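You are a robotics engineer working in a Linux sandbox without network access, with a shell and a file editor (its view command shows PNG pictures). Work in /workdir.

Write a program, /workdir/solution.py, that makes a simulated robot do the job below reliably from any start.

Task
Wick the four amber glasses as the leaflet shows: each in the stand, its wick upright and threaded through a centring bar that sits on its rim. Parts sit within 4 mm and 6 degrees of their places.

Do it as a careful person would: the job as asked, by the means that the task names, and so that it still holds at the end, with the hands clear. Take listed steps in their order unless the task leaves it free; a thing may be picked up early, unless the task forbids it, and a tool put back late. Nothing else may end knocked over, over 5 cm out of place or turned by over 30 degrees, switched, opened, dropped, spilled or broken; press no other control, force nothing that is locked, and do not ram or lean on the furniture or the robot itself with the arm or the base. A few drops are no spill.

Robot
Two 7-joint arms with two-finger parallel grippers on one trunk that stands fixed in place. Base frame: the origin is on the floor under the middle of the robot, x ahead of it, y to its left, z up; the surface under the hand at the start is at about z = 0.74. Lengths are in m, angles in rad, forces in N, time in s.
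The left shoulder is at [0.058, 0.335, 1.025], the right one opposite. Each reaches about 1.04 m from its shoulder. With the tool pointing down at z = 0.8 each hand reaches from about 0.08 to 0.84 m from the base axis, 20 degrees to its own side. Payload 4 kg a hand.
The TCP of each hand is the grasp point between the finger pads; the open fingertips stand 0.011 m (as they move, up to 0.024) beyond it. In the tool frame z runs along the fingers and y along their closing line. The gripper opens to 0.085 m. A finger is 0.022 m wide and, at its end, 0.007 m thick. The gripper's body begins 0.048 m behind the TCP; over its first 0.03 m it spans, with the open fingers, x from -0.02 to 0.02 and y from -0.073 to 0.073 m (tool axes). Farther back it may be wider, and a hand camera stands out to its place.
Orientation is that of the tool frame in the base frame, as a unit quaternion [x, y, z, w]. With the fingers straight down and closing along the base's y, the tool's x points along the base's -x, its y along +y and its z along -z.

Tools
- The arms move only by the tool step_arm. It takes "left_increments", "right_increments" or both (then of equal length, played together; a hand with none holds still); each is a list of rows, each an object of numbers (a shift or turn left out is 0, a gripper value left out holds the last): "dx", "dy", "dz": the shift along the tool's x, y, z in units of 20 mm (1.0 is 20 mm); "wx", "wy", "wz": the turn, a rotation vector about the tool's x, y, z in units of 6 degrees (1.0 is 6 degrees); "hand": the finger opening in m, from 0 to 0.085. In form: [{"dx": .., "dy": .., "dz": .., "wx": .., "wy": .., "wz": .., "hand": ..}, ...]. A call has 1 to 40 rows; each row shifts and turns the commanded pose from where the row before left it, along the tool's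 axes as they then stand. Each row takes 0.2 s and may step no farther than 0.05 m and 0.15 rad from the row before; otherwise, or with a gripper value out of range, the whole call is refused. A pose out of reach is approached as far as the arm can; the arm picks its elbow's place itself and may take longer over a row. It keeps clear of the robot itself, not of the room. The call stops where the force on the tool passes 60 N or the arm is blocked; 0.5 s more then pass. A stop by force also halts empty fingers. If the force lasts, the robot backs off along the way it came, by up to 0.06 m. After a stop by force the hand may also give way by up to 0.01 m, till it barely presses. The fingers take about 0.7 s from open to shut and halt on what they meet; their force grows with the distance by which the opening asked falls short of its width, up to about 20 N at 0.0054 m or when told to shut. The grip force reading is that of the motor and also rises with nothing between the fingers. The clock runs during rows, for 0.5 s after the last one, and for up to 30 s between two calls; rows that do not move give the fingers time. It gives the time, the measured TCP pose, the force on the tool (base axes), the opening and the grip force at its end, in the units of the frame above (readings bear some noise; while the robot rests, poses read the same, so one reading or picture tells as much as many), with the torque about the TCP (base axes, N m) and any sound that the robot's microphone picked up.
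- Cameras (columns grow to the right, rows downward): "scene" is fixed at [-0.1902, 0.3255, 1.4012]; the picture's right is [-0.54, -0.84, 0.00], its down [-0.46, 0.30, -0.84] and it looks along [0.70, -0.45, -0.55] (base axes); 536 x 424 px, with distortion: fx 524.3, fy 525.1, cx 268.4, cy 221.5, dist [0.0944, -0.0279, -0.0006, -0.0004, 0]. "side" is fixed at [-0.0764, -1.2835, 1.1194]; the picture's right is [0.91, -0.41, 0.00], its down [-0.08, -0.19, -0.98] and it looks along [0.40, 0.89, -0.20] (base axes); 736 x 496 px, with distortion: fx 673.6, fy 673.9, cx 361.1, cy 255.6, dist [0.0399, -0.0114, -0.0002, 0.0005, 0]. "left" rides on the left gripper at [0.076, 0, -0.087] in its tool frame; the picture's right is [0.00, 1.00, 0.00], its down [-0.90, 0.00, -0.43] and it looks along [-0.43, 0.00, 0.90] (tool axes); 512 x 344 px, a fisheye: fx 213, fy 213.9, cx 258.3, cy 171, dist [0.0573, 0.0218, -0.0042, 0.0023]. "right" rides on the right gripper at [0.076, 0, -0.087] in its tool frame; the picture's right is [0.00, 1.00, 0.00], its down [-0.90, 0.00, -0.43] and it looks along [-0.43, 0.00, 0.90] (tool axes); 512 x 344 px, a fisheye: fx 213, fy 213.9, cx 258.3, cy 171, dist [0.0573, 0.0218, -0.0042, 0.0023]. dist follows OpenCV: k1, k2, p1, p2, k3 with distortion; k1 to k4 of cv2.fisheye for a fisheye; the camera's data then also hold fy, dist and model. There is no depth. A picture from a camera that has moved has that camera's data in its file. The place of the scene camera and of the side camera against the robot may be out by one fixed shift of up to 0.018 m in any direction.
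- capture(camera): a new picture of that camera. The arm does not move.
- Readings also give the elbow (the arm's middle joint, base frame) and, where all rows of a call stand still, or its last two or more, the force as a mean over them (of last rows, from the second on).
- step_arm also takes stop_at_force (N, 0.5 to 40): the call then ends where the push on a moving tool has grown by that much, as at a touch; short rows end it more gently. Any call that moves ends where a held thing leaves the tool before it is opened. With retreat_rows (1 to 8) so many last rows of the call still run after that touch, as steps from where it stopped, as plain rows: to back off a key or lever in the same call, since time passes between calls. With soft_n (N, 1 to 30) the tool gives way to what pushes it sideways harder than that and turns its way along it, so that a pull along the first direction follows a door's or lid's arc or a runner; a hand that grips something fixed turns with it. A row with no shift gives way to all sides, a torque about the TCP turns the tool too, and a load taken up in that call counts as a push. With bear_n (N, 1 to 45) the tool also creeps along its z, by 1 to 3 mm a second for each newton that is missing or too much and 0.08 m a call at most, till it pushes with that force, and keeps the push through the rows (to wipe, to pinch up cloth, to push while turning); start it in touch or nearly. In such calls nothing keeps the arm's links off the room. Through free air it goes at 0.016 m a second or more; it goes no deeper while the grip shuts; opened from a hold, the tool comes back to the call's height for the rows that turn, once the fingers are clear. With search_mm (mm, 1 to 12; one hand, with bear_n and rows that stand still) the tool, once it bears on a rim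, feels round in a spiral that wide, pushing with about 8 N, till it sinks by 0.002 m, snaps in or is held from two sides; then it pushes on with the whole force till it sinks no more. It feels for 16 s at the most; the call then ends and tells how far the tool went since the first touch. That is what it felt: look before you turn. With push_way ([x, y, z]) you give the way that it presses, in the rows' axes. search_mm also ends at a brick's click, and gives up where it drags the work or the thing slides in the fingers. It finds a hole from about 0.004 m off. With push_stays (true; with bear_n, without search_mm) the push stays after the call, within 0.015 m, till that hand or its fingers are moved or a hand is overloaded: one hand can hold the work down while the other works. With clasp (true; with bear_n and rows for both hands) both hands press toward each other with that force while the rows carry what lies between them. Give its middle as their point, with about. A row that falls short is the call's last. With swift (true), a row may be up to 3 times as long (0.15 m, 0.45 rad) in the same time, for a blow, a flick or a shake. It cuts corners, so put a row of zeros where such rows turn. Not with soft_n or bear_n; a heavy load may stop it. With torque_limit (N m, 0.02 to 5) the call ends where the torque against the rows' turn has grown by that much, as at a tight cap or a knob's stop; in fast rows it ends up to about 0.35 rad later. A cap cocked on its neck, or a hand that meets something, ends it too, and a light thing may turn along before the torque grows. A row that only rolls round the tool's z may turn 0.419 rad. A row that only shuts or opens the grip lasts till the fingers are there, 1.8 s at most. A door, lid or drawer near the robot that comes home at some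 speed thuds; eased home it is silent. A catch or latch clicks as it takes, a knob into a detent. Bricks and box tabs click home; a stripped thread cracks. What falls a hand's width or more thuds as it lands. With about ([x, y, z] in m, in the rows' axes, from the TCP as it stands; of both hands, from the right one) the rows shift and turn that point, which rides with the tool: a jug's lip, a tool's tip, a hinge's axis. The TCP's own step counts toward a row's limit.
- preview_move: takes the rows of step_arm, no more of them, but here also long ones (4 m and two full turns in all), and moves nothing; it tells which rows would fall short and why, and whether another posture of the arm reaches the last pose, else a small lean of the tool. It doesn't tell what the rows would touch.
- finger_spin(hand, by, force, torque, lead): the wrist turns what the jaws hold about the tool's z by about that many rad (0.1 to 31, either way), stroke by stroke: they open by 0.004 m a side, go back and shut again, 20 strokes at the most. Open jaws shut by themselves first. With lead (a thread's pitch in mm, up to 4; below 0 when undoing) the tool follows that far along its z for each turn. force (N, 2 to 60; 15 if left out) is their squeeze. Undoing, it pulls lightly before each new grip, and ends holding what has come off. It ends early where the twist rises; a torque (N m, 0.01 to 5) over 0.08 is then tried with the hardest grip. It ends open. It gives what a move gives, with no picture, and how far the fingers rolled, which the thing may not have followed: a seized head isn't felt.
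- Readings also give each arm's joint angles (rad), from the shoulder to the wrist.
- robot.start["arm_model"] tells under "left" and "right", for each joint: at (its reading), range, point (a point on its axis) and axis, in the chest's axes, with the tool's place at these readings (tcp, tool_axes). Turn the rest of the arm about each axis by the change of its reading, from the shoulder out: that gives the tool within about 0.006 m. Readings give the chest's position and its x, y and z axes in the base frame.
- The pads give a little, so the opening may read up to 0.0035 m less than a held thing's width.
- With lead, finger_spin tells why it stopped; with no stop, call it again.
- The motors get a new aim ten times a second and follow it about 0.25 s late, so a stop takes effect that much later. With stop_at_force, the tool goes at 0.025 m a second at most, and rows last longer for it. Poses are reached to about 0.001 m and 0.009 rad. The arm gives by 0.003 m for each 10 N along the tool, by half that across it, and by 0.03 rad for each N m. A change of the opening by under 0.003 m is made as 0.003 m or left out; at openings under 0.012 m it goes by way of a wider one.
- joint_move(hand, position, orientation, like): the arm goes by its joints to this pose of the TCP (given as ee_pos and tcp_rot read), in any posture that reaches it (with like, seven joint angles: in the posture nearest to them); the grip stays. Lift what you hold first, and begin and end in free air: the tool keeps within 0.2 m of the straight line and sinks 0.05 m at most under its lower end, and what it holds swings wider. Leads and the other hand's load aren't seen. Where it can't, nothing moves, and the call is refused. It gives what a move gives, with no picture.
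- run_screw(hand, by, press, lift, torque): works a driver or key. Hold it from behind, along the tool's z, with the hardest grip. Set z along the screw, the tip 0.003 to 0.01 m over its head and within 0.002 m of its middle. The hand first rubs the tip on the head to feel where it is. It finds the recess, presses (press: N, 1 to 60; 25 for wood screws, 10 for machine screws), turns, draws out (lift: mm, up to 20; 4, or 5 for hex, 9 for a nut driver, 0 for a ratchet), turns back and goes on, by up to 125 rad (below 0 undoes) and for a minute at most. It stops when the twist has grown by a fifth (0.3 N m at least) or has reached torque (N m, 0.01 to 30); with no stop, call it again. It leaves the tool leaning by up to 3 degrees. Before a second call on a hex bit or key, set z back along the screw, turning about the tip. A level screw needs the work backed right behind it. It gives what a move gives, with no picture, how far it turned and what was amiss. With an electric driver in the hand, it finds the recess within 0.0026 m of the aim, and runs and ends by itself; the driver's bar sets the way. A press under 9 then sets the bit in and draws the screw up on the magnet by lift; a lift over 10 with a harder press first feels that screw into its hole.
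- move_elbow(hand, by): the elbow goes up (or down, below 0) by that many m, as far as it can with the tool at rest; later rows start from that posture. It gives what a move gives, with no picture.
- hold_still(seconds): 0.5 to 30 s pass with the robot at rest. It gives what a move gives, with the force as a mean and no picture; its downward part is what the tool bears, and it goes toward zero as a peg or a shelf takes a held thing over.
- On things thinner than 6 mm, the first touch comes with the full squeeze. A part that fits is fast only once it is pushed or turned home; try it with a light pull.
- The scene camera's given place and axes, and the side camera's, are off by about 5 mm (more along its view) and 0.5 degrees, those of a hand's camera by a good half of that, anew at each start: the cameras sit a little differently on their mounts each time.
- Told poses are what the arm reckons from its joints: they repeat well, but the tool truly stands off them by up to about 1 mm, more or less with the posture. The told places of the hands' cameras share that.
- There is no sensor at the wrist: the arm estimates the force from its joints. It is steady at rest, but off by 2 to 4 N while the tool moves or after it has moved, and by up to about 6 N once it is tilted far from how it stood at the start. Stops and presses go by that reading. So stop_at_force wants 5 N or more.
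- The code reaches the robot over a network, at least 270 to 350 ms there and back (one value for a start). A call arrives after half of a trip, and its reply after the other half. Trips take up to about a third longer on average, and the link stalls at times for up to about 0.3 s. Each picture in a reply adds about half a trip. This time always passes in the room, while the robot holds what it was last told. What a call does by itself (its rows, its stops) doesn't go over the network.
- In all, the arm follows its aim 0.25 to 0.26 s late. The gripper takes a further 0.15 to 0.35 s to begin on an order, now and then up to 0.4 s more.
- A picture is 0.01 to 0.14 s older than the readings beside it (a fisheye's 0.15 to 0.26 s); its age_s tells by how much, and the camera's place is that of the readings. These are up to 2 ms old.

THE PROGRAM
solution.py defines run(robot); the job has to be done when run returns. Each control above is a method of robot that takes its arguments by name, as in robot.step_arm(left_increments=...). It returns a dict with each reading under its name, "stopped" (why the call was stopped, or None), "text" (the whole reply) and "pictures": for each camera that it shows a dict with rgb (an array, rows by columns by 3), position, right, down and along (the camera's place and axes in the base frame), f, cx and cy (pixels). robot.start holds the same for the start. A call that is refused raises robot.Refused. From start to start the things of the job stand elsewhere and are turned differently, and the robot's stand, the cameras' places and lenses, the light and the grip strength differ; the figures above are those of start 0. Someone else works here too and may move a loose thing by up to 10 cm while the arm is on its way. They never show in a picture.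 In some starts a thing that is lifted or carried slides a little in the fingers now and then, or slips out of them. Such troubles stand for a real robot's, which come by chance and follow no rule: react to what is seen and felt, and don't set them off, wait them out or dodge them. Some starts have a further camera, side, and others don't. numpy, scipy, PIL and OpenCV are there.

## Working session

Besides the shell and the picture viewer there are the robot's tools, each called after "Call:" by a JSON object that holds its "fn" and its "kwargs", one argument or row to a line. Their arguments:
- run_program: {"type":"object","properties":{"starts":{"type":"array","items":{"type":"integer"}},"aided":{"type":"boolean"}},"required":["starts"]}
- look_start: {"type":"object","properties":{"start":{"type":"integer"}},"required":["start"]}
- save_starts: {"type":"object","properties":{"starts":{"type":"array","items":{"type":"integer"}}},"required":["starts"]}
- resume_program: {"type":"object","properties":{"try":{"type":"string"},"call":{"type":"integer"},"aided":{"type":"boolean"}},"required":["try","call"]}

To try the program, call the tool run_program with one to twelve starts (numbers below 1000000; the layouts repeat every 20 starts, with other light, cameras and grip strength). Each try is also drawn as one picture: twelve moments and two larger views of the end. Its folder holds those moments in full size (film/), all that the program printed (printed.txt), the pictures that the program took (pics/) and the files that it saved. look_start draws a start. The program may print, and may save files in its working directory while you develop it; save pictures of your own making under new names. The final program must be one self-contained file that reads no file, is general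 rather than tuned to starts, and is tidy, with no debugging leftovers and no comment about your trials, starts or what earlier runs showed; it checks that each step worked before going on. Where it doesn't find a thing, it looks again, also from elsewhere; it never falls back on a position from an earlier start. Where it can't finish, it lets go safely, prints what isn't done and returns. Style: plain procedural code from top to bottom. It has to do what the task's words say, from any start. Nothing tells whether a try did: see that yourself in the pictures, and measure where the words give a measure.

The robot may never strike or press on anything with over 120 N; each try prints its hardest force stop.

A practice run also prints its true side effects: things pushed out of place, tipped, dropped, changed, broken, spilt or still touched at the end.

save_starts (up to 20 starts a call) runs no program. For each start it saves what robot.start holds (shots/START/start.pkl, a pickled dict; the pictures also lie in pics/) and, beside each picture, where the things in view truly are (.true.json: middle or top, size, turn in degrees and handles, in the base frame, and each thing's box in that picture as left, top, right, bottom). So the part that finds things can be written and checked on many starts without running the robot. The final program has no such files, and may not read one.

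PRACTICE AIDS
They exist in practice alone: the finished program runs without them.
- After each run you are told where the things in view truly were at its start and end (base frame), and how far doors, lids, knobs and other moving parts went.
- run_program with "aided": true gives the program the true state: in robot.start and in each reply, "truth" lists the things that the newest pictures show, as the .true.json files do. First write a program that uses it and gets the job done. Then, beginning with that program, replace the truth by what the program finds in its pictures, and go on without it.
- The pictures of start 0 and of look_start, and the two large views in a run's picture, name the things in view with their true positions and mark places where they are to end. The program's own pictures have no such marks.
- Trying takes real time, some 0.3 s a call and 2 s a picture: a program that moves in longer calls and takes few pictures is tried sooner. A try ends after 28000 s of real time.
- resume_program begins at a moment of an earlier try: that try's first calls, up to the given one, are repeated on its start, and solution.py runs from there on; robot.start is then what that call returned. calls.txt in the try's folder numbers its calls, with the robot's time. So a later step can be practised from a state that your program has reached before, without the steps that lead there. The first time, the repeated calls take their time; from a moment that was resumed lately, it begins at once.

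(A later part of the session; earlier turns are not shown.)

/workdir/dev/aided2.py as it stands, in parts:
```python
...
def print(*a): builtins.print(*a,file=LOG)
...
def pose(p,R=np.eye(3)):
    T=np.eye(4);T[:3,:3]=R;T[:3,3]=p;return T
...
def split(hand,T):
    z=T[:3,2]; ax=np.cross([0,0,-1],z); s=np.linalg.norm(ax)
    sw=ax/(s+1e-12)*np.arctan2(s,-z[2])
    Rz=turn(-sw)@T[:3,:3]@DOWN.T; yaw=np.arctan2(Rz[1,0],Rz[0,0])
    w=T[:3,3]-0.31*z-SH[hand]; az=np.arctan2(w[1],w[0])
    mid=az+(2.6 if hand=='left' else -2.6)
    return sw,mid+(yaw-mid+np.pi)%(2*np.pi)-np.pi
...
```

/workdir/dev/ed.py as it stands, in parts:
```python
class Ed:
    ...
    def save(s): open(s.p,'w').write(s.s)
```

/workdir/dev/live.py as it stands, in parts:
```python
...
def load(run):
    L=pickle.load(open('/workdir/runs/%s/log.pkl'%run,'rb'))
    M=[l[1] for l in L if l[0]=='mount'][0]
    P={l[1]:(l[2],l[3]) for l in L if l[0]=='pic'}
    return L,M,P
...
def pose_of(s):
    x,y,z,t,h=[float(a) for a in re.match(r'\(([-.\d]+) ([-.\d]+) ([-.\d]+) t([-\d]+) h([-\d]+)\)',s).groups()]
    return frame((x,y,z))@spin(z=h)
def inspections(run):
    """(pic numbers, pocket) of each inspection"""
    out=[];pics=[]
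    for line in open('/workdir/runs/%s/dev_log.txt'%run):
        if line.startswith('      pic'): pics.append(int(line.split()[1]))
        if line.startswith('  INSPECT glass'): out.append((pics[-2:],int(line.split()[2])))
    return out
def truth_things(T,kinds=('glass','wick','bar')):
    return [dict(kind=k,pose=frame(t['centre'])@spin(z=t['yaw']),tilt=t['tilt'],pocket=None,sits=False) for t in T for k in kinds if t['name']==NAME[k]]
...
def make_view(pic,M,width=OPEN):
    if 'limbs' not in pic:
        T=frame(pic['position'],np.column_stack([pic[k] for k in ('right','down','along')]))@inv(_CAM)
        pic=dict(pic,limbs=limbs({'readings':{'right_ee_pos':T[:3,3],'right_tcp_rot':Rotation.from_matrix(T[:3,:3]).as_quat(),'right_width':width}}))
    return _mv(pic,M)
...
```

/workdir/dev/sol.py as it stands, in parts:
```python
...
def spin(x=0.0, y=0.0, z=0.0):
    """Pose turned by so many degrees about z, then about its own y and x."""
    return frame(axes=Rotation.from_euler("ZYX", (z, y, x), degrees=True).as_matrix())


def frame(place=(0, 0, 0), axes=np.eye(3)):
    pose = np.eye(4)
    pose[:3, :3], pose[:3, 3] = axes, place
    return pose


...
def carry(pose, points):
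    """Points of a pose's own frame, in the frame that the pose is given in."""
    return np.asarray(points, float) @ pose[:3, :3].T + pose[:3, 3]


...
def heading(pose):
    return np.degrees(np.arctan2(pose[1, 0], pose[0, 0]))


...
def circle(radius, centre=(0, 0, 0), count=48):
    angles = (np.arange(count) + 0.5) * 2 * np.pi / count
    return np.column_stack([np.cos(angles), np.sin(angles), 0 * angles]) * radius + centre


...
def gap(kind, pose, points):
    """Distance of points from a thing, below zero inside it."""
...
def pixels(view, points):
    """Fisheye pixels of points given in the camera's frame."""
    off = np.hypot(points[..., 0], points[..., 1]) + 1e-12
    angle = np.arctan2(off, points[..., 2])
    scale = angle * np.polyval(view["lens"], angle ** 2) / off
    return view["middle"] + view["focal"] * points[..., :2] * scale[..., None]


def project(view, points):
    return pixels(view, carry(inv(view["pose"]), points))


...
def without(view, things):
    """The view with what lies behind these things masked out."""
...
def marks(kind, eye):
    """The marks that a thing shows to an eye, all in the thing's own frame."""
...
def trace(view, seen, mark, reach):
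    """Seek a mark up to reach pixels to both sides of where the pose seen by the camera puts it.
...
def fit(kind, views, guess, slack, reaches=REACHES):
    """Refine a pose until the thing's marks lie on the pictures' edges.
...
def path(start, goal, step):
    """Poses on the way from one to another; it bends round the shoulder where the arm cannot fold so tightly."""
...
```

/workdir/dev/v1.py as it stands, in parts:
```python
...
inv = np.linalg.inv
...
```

```bash
cd /workdir && export OMP_NUM_THREADS=1 OPENBLAS_NUM_THREADS=1 && sed -n 14,28p runs/038_start338/dev_log.txt | cut -c1-200; cat > /tmp/a1.py <<'E'
import sys; sys.path.insert(0,'/workdir/dev')
from live import *
run=sys.argv[1]
L,M,P=load(run)
keys=sorted(P)
cal=keys[6:11]
T=P[cal[0]][1]
S=[t for t in T if 'stand' in t['name']][0]; print(S)
S=frame(S['centre'])@spin(z=S['yaw']+180)
views=[make_view(P[k][0],np.eye(4)) for k in cal]
slack=[0.01,0.01,0.0005,0,0,0.05]+[0.004]*3+[0.007]*3
def show(n,pose,match,m): print(n,'%.2f'%match,pose[:3,3]*1e3,'%.2f'%heading(pose),m[:3,3]*1e3,Rotation.from_matrix(m[:3,:3]).as_rotvec()*1e3)
show('from truth',*fit('stand',views,S,slack,(8,6,5,4,3,2,2,1.5,1.5)))
show('fixed truth',*fit('stand',views,S,[0]*6+slack[6:],(8,6,5,4,3,2,2,1.5,1.5)))
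ins=inspections(run)
vs=[make_view(P[k][0],np.eye(4)) for pics,_ in ins[:4] for k in pics]
show('with inspections',*fit('stand',views+vs,S,slack,(8,6,5,4,3,2,2,1.5,1.5)))
sv=[make_view(P[k][0],np.eye(4)) for k in keys[:6]]
show('with survey',*fit('stand',views+sv,S,slack,(8,6,5,4,3,2,2,1.5,1.5)))
ims=[]
for k in cal:
    v=make_view(P[k][0],M); im=np.ascontiguousarray(P[k][0]['rgb']).copy()
    im=cv2.resize(im,None,fx=1.5,fy=1.5,interpolation=cv2.INTER_CUBIC)
    for m in marks('stand',(inv(S)@v['pose'])[:3,3]):
        for u in project(v,carry(S,m[0])): cv2.circle(im,tuple(np.round(u*1.5+.25).astype(int).tolist()),1,(0,255,0),-1)
    ims.append(im)
ims.append(ims[0]*0)
from PIL import Image
Image.fromarray(np.vstack([np.hstack(ims[i:i+2]) for i in (0,2,4)])).save('/tmp/cal.png')
E
python /tmp/a1.py 038_start338
```

```text
      pic 14
      find board 0.86 0.65 (0.4043 -0.1655 0.7445 t0 h90)
      find stand 0.98 0.64 (0.4682 -0.1651 0.7630 t0 h90)
   m15 15 (0.4681 -0.1654 0.8790 yaw-180 lean0) err [-0.1 -0.3 -1. ] w 0.0853 F [-1.1, 2.7, -1.6] q [ 0.2  0.5 -0.2  1.8  0.1  0.9 -0.5] t39 
      pic 16
   m17 14 (0.4680 -0.1654 0.8807 yaw-90 lean0) err [-0.2 -0.3  0.7] w 0.0853 F [-0.6, 1.8, -0.3] q [-0.   0.6 -0.6  1.8  0.4  0.9  0.8] t43 
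      pic 18
   m19 6 (0.4692 -0.1653 0.8798 yaw-90 lean25) err [ 1.  -0.2 -0.2] w 0.0853 F [-2.5, 1.2, -0.6] q [-0.5  0.7 -0.9  1.9  0.2  0.7  1.2] t46 
      pic 20
   m21 13 (0.4678 -0.1644 0.8799 yaw-30 lean0) err [-0.4  0.7 -0.1] w 0.0853 F [0.2, 1.2, 1.9] q [-0.2  0.7 -0.9  1.8  0.6  1.   1.7] t50 
      pic 22
   m23 6 (0.4676 -0.1655 0.8801 yaw-30 lean25) err [-0.6 -0.4  0.1] w 0.0853 F [-0.8, 2.3, 0.8] q [ 0.2  0.5 -0.7  2.   1.1  0.9  1.1] t52 
      pic 24
CAL 0.71 (0.4680 -0.1710 0.7626 t0 h89) [3.  0.3 7.1] [-2.5  0.1 13.5]
      settle glass 0.63/0.53/t1
{'name': 'pouring stand', 'centre': [0.468, -0.17, 0.763], 'size': [0.32, 0.084, 0.028], 'yaw': -90.0, 'tilt': 0, 'foot_top_z': [0.749, 0.777]}
from truth 0.71 [ 468.01 -171.02  762.59] 89.22 [2.97 0.26 7.11] [-2.53  0.04 13.58]
fixed truth 0.59 [ 468. -170.  763.] 90.00 [2.2  2.25 6.72] [6.17 3.43 2.59]
with inspections 0.69 [ 467.97 -170.51  762.2 ] 89.96 [1.64 0.23 7.62] [-1.05  6.12  3.92]
with survey 0.67 [ 467.98 -170.88  762.58] 90.06 [0.99 1.18 7.53] [2.45 9.7  3.91]
```

```bash
cd /workdir && export OMP_NUM_THREADS=1 OPENBLAS_NUM_THREADS=1 && ls runs/*/log.pkl | wc -l && ls runs/*/log.pkl | sed 's/_start.*//' | uniq -c && cat > /tmp/a2.py <<'E'
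import sys; sys.path.insert(0,'/workdir/dev')
from live import *
slack=[0.01,0.01,0.0005,0,0,0.05]+[0.004]*3+[0.007]*3
R=(8,6,5,4,3,2,2,1.5,1.5)
for run in sys.argv[1:]:
  try:
    L,M,P=load(run)
    keys=sorted(P)
    cal=keys[6:11]
    T=P[cal[0]][1]
    if not T: continue
    S=[t for t in T if 'stand' in t['name']][0]
    S=frame(S['centre'])@spin(z=S['yaw']+180)
    G=S@frame((0.003,-0.002,0))@spin(z=0.3)
    views=[make_view(P[k][0],np.eye(4)) for k in cal]
    sv=[make_view(P[k][0],np.eye(4)) for k in keys[:6]]
    ins=inspections(run)[:4]
    out=[]
    for name,vs in (('5',views),('5+s',views+sv)):
        pose,match,m=fit('stand',vs,G,slack,R)
        offs=[];hs=[]
        for pics,pocket in ins:
            gl=[t for t in truth_things(P[pics[-1]][1],('glass',)) if t['pose'][2,3]>0.79]
            v=[without(make_view(P[k][0],m),gl) for k in pics]
            p,mm,_=fit('stand',v,pose,(0.002,0.002,0,0,0,0.01)); o=inv(pose)@p
            offs.append(norm(o[:3,3])*1e3); hs.append(abs(heading(o)))
        o=inv(S)@pose
        out.append('%s m%.2f d %5.1f %5.1f %5.1f h%5.2f off %.1f h%.2f'%(name,match,*(o[:3,3]*1e3),heading(o),max(offs),max(hs)))
    print(run,' | '.join(out),flush=True)
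  except Exception as e: print(run,'ERR',repr(e))
E
R=$(ls -d runs/0{25,27,30,38}_start*/log.pkl | cut -d/ -f2); set -- $R; n=$#; A=$(echo $R | cut -d' ' -f1-$((n/2))); B=$(echo $R | cut -d' ' -f$((n/2+1))-); (timeout 550 python /tmp/a2.py $A > /tmp/oA.txt &  timeout 550 python /tmp/a2.py $B > /tmp/oB.txt; wait); cat /tmp/oA.txt /tmp/oB.txt
```

```text
129
      1 runs/004
      2 runs/005
      3 runs/006
      8 runs/007
      6 runs/008
      3 runs/011
      6 runs/013
     12 runs/014
     12 runs/015
     12 runs/016
     12 runs/017
      1 runs/018
      1 runs/019
      1 runs/020
      1 runs/021
      1 runs/022
      1 runs/023
      1 runs/024
     12 runs/025
     12 runs/027
      1 runs/028
      1 runs/029
     12 runs/030
      1 runs/031
      2 runs/035
      4 runs/038
025_start178 5 m0.75 d  -1.0  -1.1  -0.9 h-0.03 off 0.4 h0.03 | 5+s m0.76 d  -1.0  -1.2  -1.0 h-0.11 off 0.4 h0.04
025_start179 5 m0.74 d  -0.6   0.8  -0.3 h 0.16 off 0.7 h0.07 | 5+s m0.74 d  -0.6   0.8  -0.5 h-0.02 off 0.5 h0.07
025_start182 5 m0.72 d   0.6   1.0  -0.8 h 0.02 off 0.4 h0.20 | 5+s m0.75 d   0.6   1.0  -0.8 h 0.08 off 0.4 h0.18
025_start183 5 m0.71 d   0.2  -0.1  -0.3 h-0.17 off 0.4 h0.16 | 5+s m0.70 d   0.1  -0.1  -0.4 h-0.01 off 0.2 h0.14
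025_start187 5 m0.75 d   0.4  -0.4  -0.0 h 0.18 off 0.6 h0.09 | 5+s m0.74 d   0.4  -0.3  -0.1 h 0.01 off 0.3 h0.10
025_start190 5 m0.75 d  -0.6  -0.2  -1.1 h-0.24 off 0.5 h0.06 | 5+s m0.75 d  -0.5  -0.2  -1.1 h-0.10 off 0.4 h0.06
025_start192 5 m0.76 d   0.2  -0.2  -0.8 h 0.18 off 0.4 h0.10 | 5+s m0.77 d   0.3  -0.1  -0.7 h 0.04 off 0.4 h0.07
025_start193 5 m0.75 d  -1.6  -0.1  -0.3 h 0.35 off 1.2 h0.08 | 5+s m0.72 d  -1.4  -0.0  -0.3 h-0.09 off 0.6 h0.09
025_start194 5 m0.77 d  -0.1  -0.0  -0.3 h 0.09 off 0.5 h0.12 | 5+s m0.77 d  -0.1  -0.0  -0.3 h-0.01 off 0.2 h0.13
025_start198 5 m0.73 d  -0.1   0.2  -0.7 h 0.17 off 0.5 h0.07 | 5+s m0.73 d  -0.1   0.2  -0.7 h 0.01 off 0.3 h0.04
025_start199 5 m0.74 d   0.1  -0.7  -0.3 h 0.08 off 0.3 h0.04 | 5+s m0.74 d   0.1  -0.7  -0.4 h 0.02 off 0.2 h0.06
025_start219 5 m0.74 d  -0.1   0.3  -0.1 h 0.12 off 0.5 h0.10 | 5+s m0.74 d  -0.0   0.3  -0.2 h-0.01 off 0.3 h0.07
027_start232 5 m0.73 d  -0.3   0.1  -0.4 h-0.06 off 0.5 h0.15 | 5+s m0.76 d  -0.4   0.0  -0.4 h 0.01 off 0.3 h0.13
027_start233 5 m0.71 d  -0.1   0.7  -0.5 h-0.01 off 0.4 h0.11 | 5+s m0.71 d  -0.1   0.7  -0.7 h-0.01 off 0.2 h0.08
027_start234 5 m0.72 d  -0.4   0.2  -0.5 h-0.06 off 0.2 h0.08 | 5+s m0.73 d  -0.4   0.1  -0.5 h-0.03 off 0.2 h0.07
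027_start235 5 m0.71 d  -1.6  -0.1  -0.3 h 0.59 off 1.8 h0.13 | 5+s m0.68 d  -1.5  -0.1  -0.2 h-0.11 off 0.4 h0.14
027_start236 5 m0.74 d  -0.1   0.6  -0.5 h-0.00 off 0.3 h0.06 | 5+s m0.74 d  -0.2   0.6  -0.7 h 0.08 off 0.3 h0.07
027_start237 5 m0.73 d  -0.3   0.7   0.3 h-0.22 off 0.4 h0.16 | 5+s m0.69 d  -0.4   0.8   0.0 h 0.04 off 0.5 h0.10
027_start238 5 m0.73 d  -0.6  -0.1  -0.3 h 0.25 off 0.8 h0.10 | 5+s m0.74 d  -0.5  -0.1  -0.3 h-0.07 off 0.2 h0.11
027_start239 5 m0.74 d  -0.6  -0.3  -0.3 h 0.03 off 0.4 h0.07 | 5+s m0.74 d  -0.5  -0.4  -0.4 h-0.06 off 0.2 h0.07
027_start240 5 m0.74 d  -0.4  -0.1  -0.6 h-0.05 off 0.4 h0.10 | 5+s m0.74 d  -0.5  -0.1  -0.6 h 0.02 off 0.5 h0.08
027_start241 5 m0.71 d   0.5   0.2  -0.8 h 0.02 off 0.4 h0.04 | 5+s m0.73 d   0.5   0.2  -0.9 h 0.03 off 0.3 h0.05
027_start242 5 m0.75 d  -0.6  -0.4  -0.2 h 0.13 off 0.4 h0.10 | 5+s m0.76 d  -0.5  -0.5  -0.3 h 0.02 off 0.4 h0.13
027_start243 5 m0.72 d   0.1   0.8  -0.7 h-0.42 off 1.4 h0.12 | 5+s m0.70 d  -0.1   0.7  -0.9 h 0.02 off 0.5 h0.09
030_start244 5 m0.70 d   0.2   0.1   0.4 h 0.81 off 1.7 h0.14 | 5+s m0.70 d   0.2   0.1   0.5 h 0.10 off 0.6 h0.18
030_start245 5 m0.75 d  -0.4   0.6  -0.1 h 0.14 off 0.6 h0.06 | 5+s m0.74 d  -0.5   0.6  -0.3 h 0.01 off 0.3 h0.09
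030_start246 5 m0.76 d   0.9   0.7  -0.2 h 0.25 off 0.4 h0.09 | 5+s m0.75 d   1.0   0.8  -0.3 h 0.10 off 0.3 h0.07
030_start247 5 m0.72 d   0.2  -0.1  -0.3 h 0.14 off 0.3 h0.11 | 5+s m0.70 d   0.1  -0.1  -0.4 h 0.05 off 0.3 h0.10
030_start248 5 m0.75 d   0.4  -0.7  -0.2 h-0.06 off 0.5 h0.19 | 5+s m0.76 d   0.5  -0.6  -0.4 h-0.04 off 0.3 h0.13
030_start249 5 m0.76 d  -0.5   0.8  -0.5 h-0.03 off 0.4 h0.11 | 5+s m0.75 d  -0.6   0.8  -0.5 h-0.02 off 0.2 h0.08
030_start250 5 m0.72 d   0.2   0.2  -0.5 h 0.01 off 0.8 h0.17 | 5+s m0.73 d   0.2   0.2  -0.5 h-0.02 off 0.5 h0.13
030_start251 5 m0.70 d  -0.4  -0.1  -0.2 h 0.40 off 0.8 h0.10 | 5+s m0.68 d  -0.3  -0.2  -0.2 h 0.01 off 0.5 h0.08
030_start252 5 m0.76 d  -0.3   0.3  -0.4 h-0.25 off 0.5 h0.05 | 5+s m0.75 d  -0.4   0.2  -0.5 h-0.01 off 0.2 h0.06
030_start253 5 m0.77 d  -0.8   0.8  -0.3 h-0.16 off 0.8 h0.07 | 5+s m0.76 d  -0.8   0.8  -0.6 h-0.06 off 0.4 h0.05
030_start258 5 m0.74 d   0.2  -1.4  -0.9 h 0.13 off 0.6 h0.07 | 5+s m0.74 d   0.1  -1.4  -0.8 h-0.04 off 0.3 h0.05
030_start259 5 m0.70 d   0.7  -0.3  -0.9 h-0.19 off 0.7 h0.12 | 5+s m0.72 d   0.6  -0.5  -1.2 h 0.04 off 0.3 h0.09
038_start302 5 m0.74 d  -0.8   0.5  -0.4 h 0.19 off 0.3 h0.09 | 5+s m0.77 d  -0.7   0.4  -0.4 h-0.03 off 0.4 h0.11
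038_start310 5 m0.75 d  -0.6   0.3  -0.4 h 0.15 off 0.8 h0.08 | 5+s m0.75 d  -0.6   0.2  -0.5 h-0.03 off 0.4 h0.07
038_start319 5 m0.73 d   0.6   0.5  -0.2 h 0.00 off 0.4 h0.06 | 5+s m0.73 d   0.5   0.6  -0.3 h 0.02 off 0.4 h0.08
038_start338 5 m0.71 d  -1.0  -0.0  -0.4 h-0.77 off 1.6 h0.24 | 5+s m0.67 d  -0.9   0.0  -0.4 h 0.06 off 0.5 h0.08
```

```bash
cd /workdir && export OMP_NUM_THREADS=1 OPENBLAS_NUM_THREADS=1 && grep -c "^CAL" runs/*/dev_log.txt | grep -v ':1$' | grep -v ':0$'; cat > /tmp/a3.py <<'E'
import sys; sys.path.insert(0,'/workdir/dev')
from live import *
slack=[0.01,0.01,0.0005,0,0,0.05]+[0.004]*3+[0.007]*3
R=(8,6,5,4,3,2,2,1.5,1.5)
for run in sys.argv[1:]:
    L,M,P=load(run)
    cals=[];pics=[]
    for line in open('/workdir/runs/%s/dev_log.txt'%run):
        if line.startswith('      pic'): pics.append(int(line.split()[1]))
        if line.startswith('      find stand'): G=pose_of(line[line.index('('):])
        if line.startswith('CAL'): cals.append((pics[-11:],G))
    M0=None
    for pics,G in cals:
        T=P[pics[6]][1]
        if not T: break
        S=[t for t in T if 'stand' in t['name']][0]
        S=frame(S['centre'])@spin(z=S['yaw']+180)
        TT={}
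        for k in pics:
            for t in P[k][1]: TT[(t['name'],tuple(t['centre']))]=t
        ins=[t for t in truth_things(TT.values()) if gap('stand',S@frame((0,0,0)),t['pose'][:3,3]*(1,1,0)+(0,0,S[2,3]))<0 and t['pose'][2,3]>0.785]
        def V(m,ks): return [without(make_view(P[k][0],m),ins) for k in ks]
        out=[]
        def rep(name,pose,match,m):
            o=inv(S)@pose; out.append('%s m%.2f d %4.1f %4.1f %4.1f h%5.2f'%(name,match,*(o[:3,3]*1e3),heading(o)))
        rep('5',*fit('stand',V(np.eye(4),pics[6:]),G,slack,R))
        r=fit('stand',V(np.eye(4),pics),G,slack,R); rep('11',*r)
        if M0 is None: M0=r[2]
        else:
            rep('11 from M',*fit('stand',V(M0,pics),G,slack,R))
            rep('11 fixed M',*fit('stand',V(M0,pics),G,slack[:6],R))
        print(run,len(ins),' | '.join(out),flush=True)
E
python /tmp/a3.py 038_start338
```

```text
runs/015_start150/dev_log.txt:2
runs/017_start171/dev_log.txt:2
runs/017_start172/dev_log.txt:2
runs/018_start167/dev_log.txt:4
runs/019_start168/dev_log.txt:4
runs/030_start251/dev_log.txt:4
runs/038_start338/dev_log.txt:5
038_start338 0 5 m0.71 d -1.0  0.0 -0.4 h-0.77 | 11 m0.67 d -0.9  0.0 -0.4 h 0.06
038_start338 12 5 m0.55 d -4.0  3.3  0.2 h-0.40 | 11 m0.58 d -0.8  0.7  0.0 h 0.11 | 11 from M m0.61 d -1.1  0.8  0.1 h 0.07 | 11 fixed M m0.60 d -1.1  0.5 -0.1 h 0.07
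038_start338 12 5 m0.58 d -1.3  2.4  0.0 h-0.67 | 11 m0.55 d -1.0  2.5  0.0 h-0.06 | 11 from M m0.58 d -2.3  2.6 -0.0 h-0.07 | 11 fixed M m0.54 d -2.6  0.5 -0.1 h 0.09
038_start338 12 5 m0.55 d -4.1  3.5  0.2 h-0.39 | 11 m0.57 d -0.9  1.3  0.0 h-0.04 | 11 from M m0.60 d -1.4  1.3 -0.0 h-0.04 | 11 fixed M m0.57 d -1.4  1.0 -0.3 h 0.00
038_start338 12 5 m0.55 d -3.9  3.9  0.2 h-0.44 | 11 m0.58 d -2.3  1.0  0.1 h-0.05 | 11 from M m0.62 d -1.5  1.2 -0.0 h-0.13 | 11 fixed M m0.57 d -1.6  1.2 -0.3 h 0.12
```

View /tmp/cal.png

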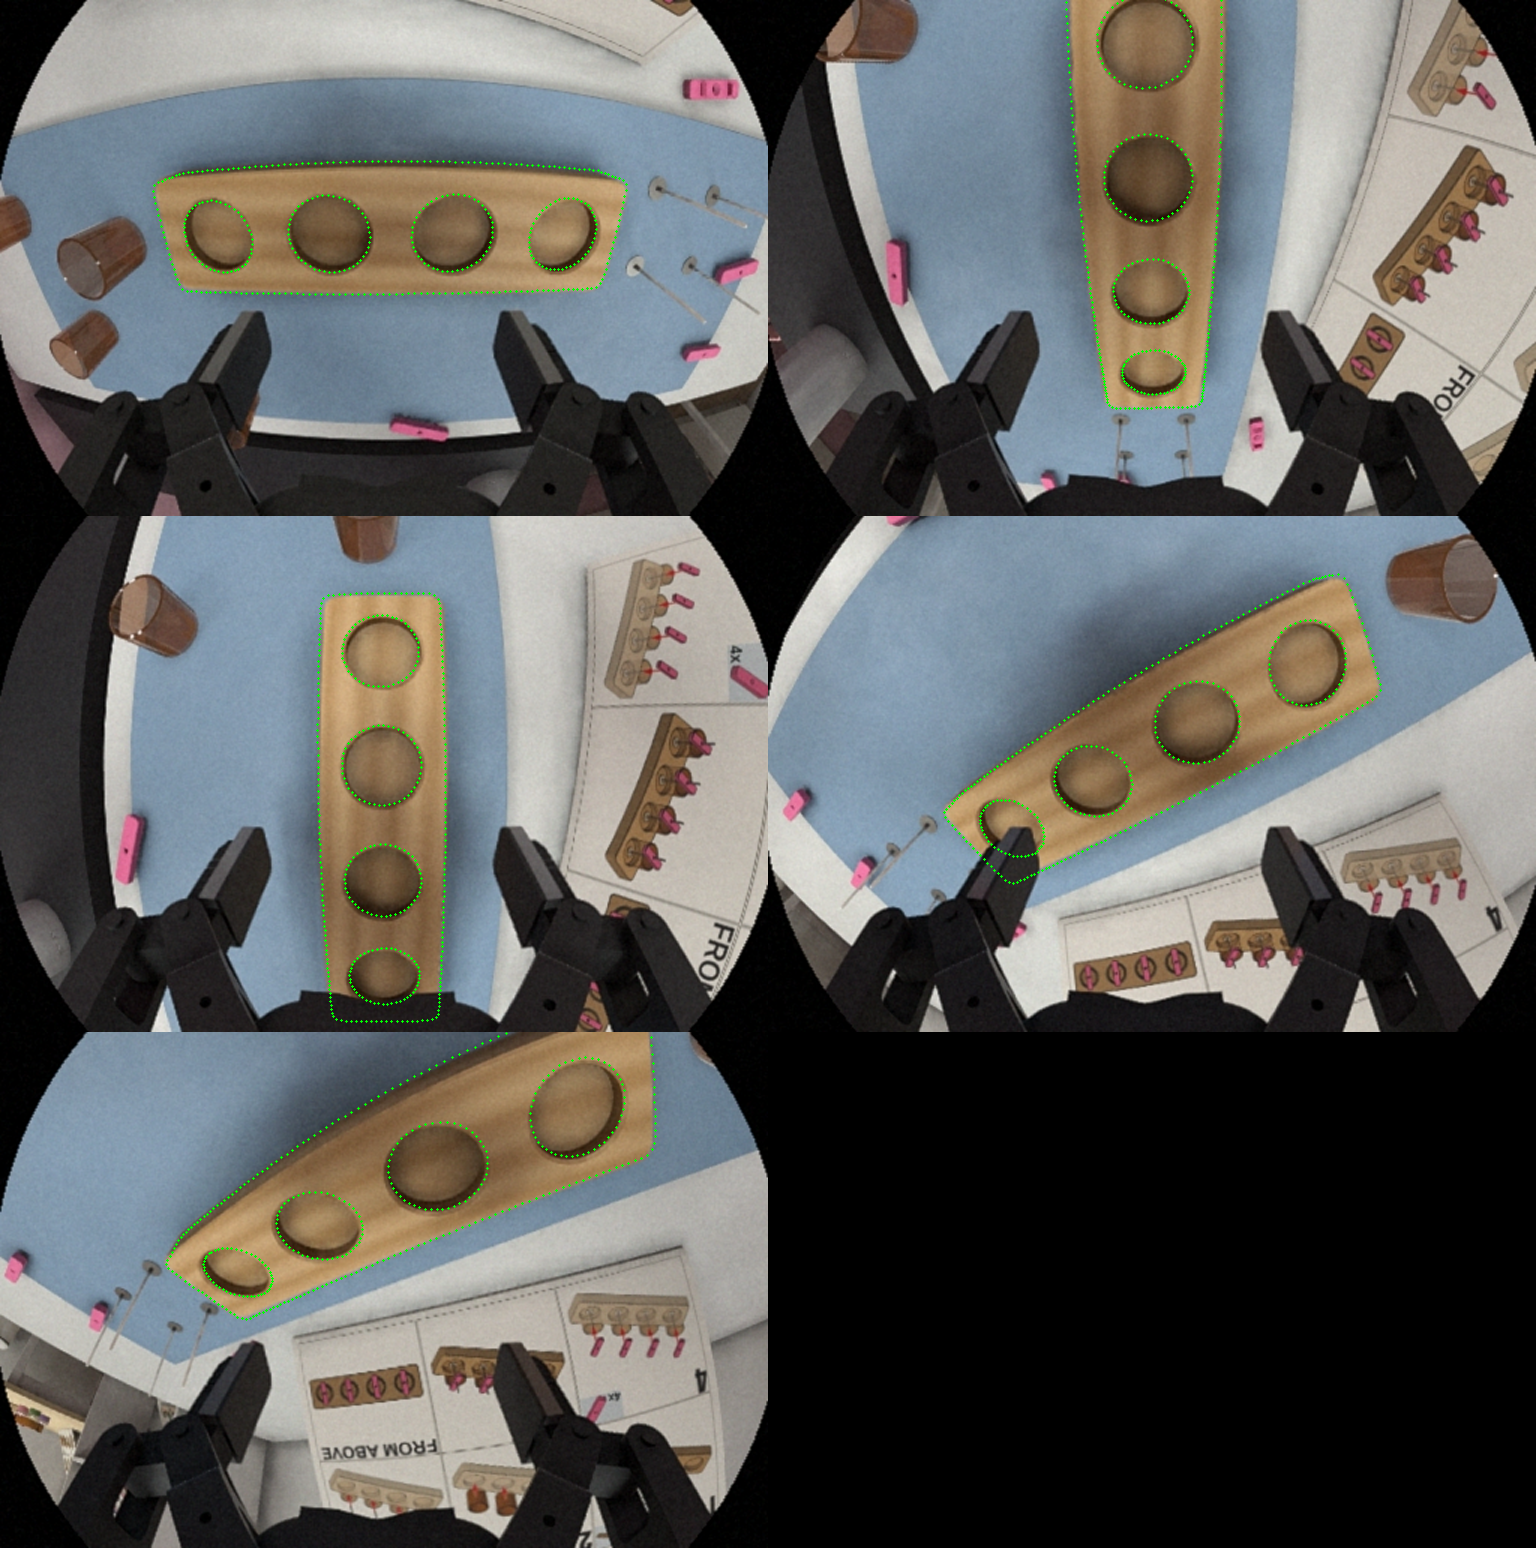

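```bash
cd /workdir && export OMP_NUM_THREADS=1 OPENBLAS_NUM_THREADS=1 && python /tmp/a3.py 015_start150 017_start171 017_start172 030_start251 018_start167
```

```text
015_start150 0 5 m0.74 d -0.2  1.0 -0.6 h 0.07 | 11 m0.73 d -0.3  0.9 -0.9 h 0.01
015_start150 3 5 m0.69 d -0.3  0.6 -0.5 h 0.06 | 11 m0.66 d -0.3  0.6 -0.4 h-0.04 | 11 from M m0.66 d -0.4  0.6 -0.4 h-0.05 | 11 fixed M m0.66 d -0.2  0.7 -0.5 h-0.00
017_start171 0 5 m0.72 d  0.0 -0.3 -0.4 h 0.37 | 11 m0.71 d  0.2 -0.3 -0.5 h 0.02
017_start171 11 5 m0.64 d  0.3 -0.6 -0.2 h 0.35 | 11 m0.66 d  0.3 -0.6 -0.2 h 0.01 | 11 from M m0.67 d  0.2 -0.6 -0.2 h-0.00 | 11 fixed M m0.66 d  0.3 -0.5  0.1 h 0.01
017_start172 0 5 m0.74 d -0.6  0.1 -0.2 h 0.13 | 11 m0.76 d -0.5  0.1 -0.3 h-0.05
017_start172 7 5 m0.70 d -0.5 -0.2 -0.1 h 0.36 | 11 m0.69 d -0.2 -0.2  0.0 h-0.01 | 11 from M m0.69 d -0.1 -0.3  0.0 h-0.00 | 11 fixed M m0.68 d -0.6  0.0  0.2 h 0.03
030_start251 0 5 m0.70 d -0.4 -0.1 -0.1 h 0.39 | 11 m0.68 d -0.3 -0.2 -0.2 h 0.02
030_start251 11 5 m0.04 d 51.0 -99.4 -0.0 h53.61 | 11 m0.05 d 49.0 -98.8 -0.0 h53.91 | 11 from M m0.05 d 48.6 -98.3 -0.0 h54.02 | 11 fixed M m0.04 d 48.8 -98.6  0.1 h52.65
030_start251 11 5 m0.56 d -0.8  1.9 -0.1 h-0.08 | 11 m0.61 d -0.4 -0.2  0.0 h-0.03 | 11 from M m0.61 d -0.4 -0.2 -0.0 h-0.03 | 11 fixed M m0.60 d -0.3 -0.1  0.3 h 0.00
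030_start251 11 5 m0.63 d -0.5 -0.1 -0.0 h 0.32 | 11 m0.61 d -0.5 -0.2  0.0 h 0.00 | 11 from M m0.60 d -0.5 -0.2 -0.1 h-0.00 | 11 fixed M m0.59 d -0.2 -0.2  0.2 h 0.01
018_start167 8 5 m0.67 d  0.2 -0.5 -0.2 h 0.18 | 11 m0.69 d  0.1 -0.5 -0.1 h 0.01
018_start167 8 5 m0.62 d -0.9  2.1 -0.1 h 0.10 | 11 m0.66 d  0.2 -0.4 -0.1 h 0.07 | 11 from M m0.66 d  0.2 -0.4 -0.2 h 0.06 | 11 fixed M m0.64 d  0.2 -0.5 -0.3 h 0.04
018_start167 8 5 m0.63 d  0.0  1.9 -0.2 h-0.05 | 11 m0.63 d  0.2 -0.5 -0.1 h 0.07 | 11 from M m0.63 d  0.1 -0.5 -0.0 h 0.06 | 11 fixed M m0.63 d  0.1 -0.4 -0.3 h 0.04
018_start167 8 5 m0.64 d -0.3  1.9  0.0 h-0.01 | 11 m0.68 d  0.3 -0.4 -0.1 h 0.09 | 11 from M m0.68 d  0.3 -0.3 -0.1 h 0.09 | 11 fixed M m0.67 d  0.0 -0.3 -0.1 h 0.04
```

```bash
cd /workdir && export OMP_NUM_THREADS=1 OPENBLAS_NUM_THREADS=1; cat > /tmp/a4.py <<'E'
import sys; sys.path.insert(0,'/workdir/dev')
from live import *
slack=[0.01,0.01,0.0005,0,0,0.05]+[0.004]*3+[0.007]*3
R=(8,6,5,4,3,2,2,1.5,1.5)
run='038_start338'
L,M,P=load(run)
cals=[];pics=[]
for line in open('/workdir/runs/%s/dev_log.txt'%run):
    if line.startswith('      pic'): pics.append(int(line.split()[1]))
    if line.startswith('      find stand'): G=pose_of(line[line.index('('):])
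    if line.startswith('CAL'): cals.append((pics[-11:],G))
I=inspections(run)[-4:]; print(I)
ends=I[0][0]+I[3][0]
M0=None
for pics,G in cals:
    T=P[pics[6]][1]
    S=[t for t in T if 'stand' in t['name']][0]
    S=frame(S['centre'])@spin(z=S['yaw']+180)
    TT={}
    for k in pics:
        for t in P[k][1]: TT[(t['name'],tuple(t['centre']))]=t
    ins=[t for t in truth_things(TT.values()) if gap('stand',S@frame((0,0,0)),t['pose'][:3,3]*(1,1,0)+(0,0,S[2,3]))<0 and t['pose'][2,3]>0.785]
    def V(m,ks): return [without(make_view(P[k][0],m),ins) for k in ks]
    out=[]
    def rep(name,pose,match,m):
        o=inv(S)@pose; out.append('%s m%.2f d %4.1f %4.1f %4.1f h%5.2f'%(name,match,*(o[:3,3]*1e3),heading(o)))
    if M0 is None:
        r=fit('stand',V(np.eye(4),pics),G,slack,R); rep('11',*r); M0=r[2]
        for _ in range(2):
            r=fit('stand',V(M0,pics),r[0],slack,R); rep('again',*r); M0=M0@r[2]; print(M0[:3,3]*1e3,Rotation.from_matrix(M0[:3,:3]).as_rotvec()*1e3)
    else:
        rep('11 M',*fit('stand',V(M0,pics),G,slack,R))
        rep('11 fixM',*fit('stand',V(M0,pics),G,slack[:6],R))
        rep('11+ends M',*fit('stand',V(M0,pics+ends),G,slack,R))
        rep('6+ends fixM',*fit('stand',V(M0,pics[:6]+ends),G,slack[:6],R))
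        rep('6 fixM',*fit('stand',V(M0,pics[:6]),G,slack[:6],R))
    print(len(ins),' | '.join(out),flush=True)
pics=cals[2][0]
ims=[]
for k in pics[6:]+ends[:1]:
    v=without(make_view(P[k][0],M0),ins); im=np.ascontiguousarray(P[k][0]['rgb']).copy()
    im=cv2.resize(im,None,fx=1.5,fy=1.5,interpolation=cv2.INTER_CUBIC)
    Sx=S@frame((-0.0009,0,-0.0004))
    seen=inv(v['pose'])@Sx
    for m in marks('stand',inv(seen)[:3,3]):
        pts,found,ac,st,cl=trace(v,seen,m,4)
        for u,f,s,c in zip(pixels(v,carry(seen,pts)),found,st,cl):
            if c: cv2.circle(im,tuple(np.round(u*1.5+.25).astype(int).tolist()),1,(0,255,0),-1)
            if s>0.1: cv2.circle(im,tuple(np.round(f*1.5+.25).astype(int).tolist()),1,(255,0,0),-1)
    ims.append(im)
from PIL import Image
Image.fromarray(np.vstack([np.hstack(ims[i:i+2]) for i in (0,2,4)])).save('/tmp/cal2.png')
E
python /tmp/a4.py
```

```text
[([554, 556], 0), ([558, 560], 1), ([562, 564], 2), ([566, 568], 3)]
[0.97 1.06 7.8 ] [2.55 9.79 3.95]
[0.95 0.92 7.94] [2.28 9.79 3.98]
0 11 m0.67 d -0.9  0.0 -0.4 h 0.06 | again m0.67 d -0.9  0.0 -0.7 h 0.05 | again m0.67 d -0.8  0.0 -0.9 h 0.05
12 11 M m0.61 d -1.1  0.8  0.0 h 0.08 | 11 fixM m0.59 d -1.0  0.5 -0.4 h 0.06 | 11+ends M m0.56 d -1.4  0.6 -0.0 h 0.06 | 6+ends fixM m0.53 d -1.1  0.5  0.1 h 0.11 | 6 fixM m0.62 d  0.5  0.3  0.1 h 0.13
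12 11 M m0.58 d -2.3  2.6 -0.0 h-0.07 | 11 fixM m0.54 d -2.7  0.5 -0.4 h 0.09 | 11+ends M m0.56 d -1.8  2.6 -0.2 h-0.24 | 6+ends fixM m0.47 d -2.1  0.6  0.3 h 0.15 | 6 fixM m0.53 d  1.4  0.4  0.2 h 0.22
12 11 M m0.60 d -1.6  1.4  0.0 h-0.05 | 11 fixM m0.57 d -1.6  1.1 -0.5 h 0.03 | 11+ends M m0.58 d -1.4  1.1 -0.2 h-0.10 | 6+ends fixM m0.54 d -1.0  1.1 -0.2 h 0.03 | 6 fixM m0.60 d  0.4  1.0 -0.1 h 0.05
12 11 M m0.62 d -1.5  1.2 -0.0 h-0.13 | 11 fixM m0.57 d -1.5  1.2 -0.5 h 0.12 | 11+ends M m0.59 d -1.6  1.2 -0.1 h-0.20 | 6+ends fixM m0.52 d -1.3  1.3 -0.3 h 0.09 | 6 fixM m0.55 d -1.8  1.3  0.0 h 0.14
```

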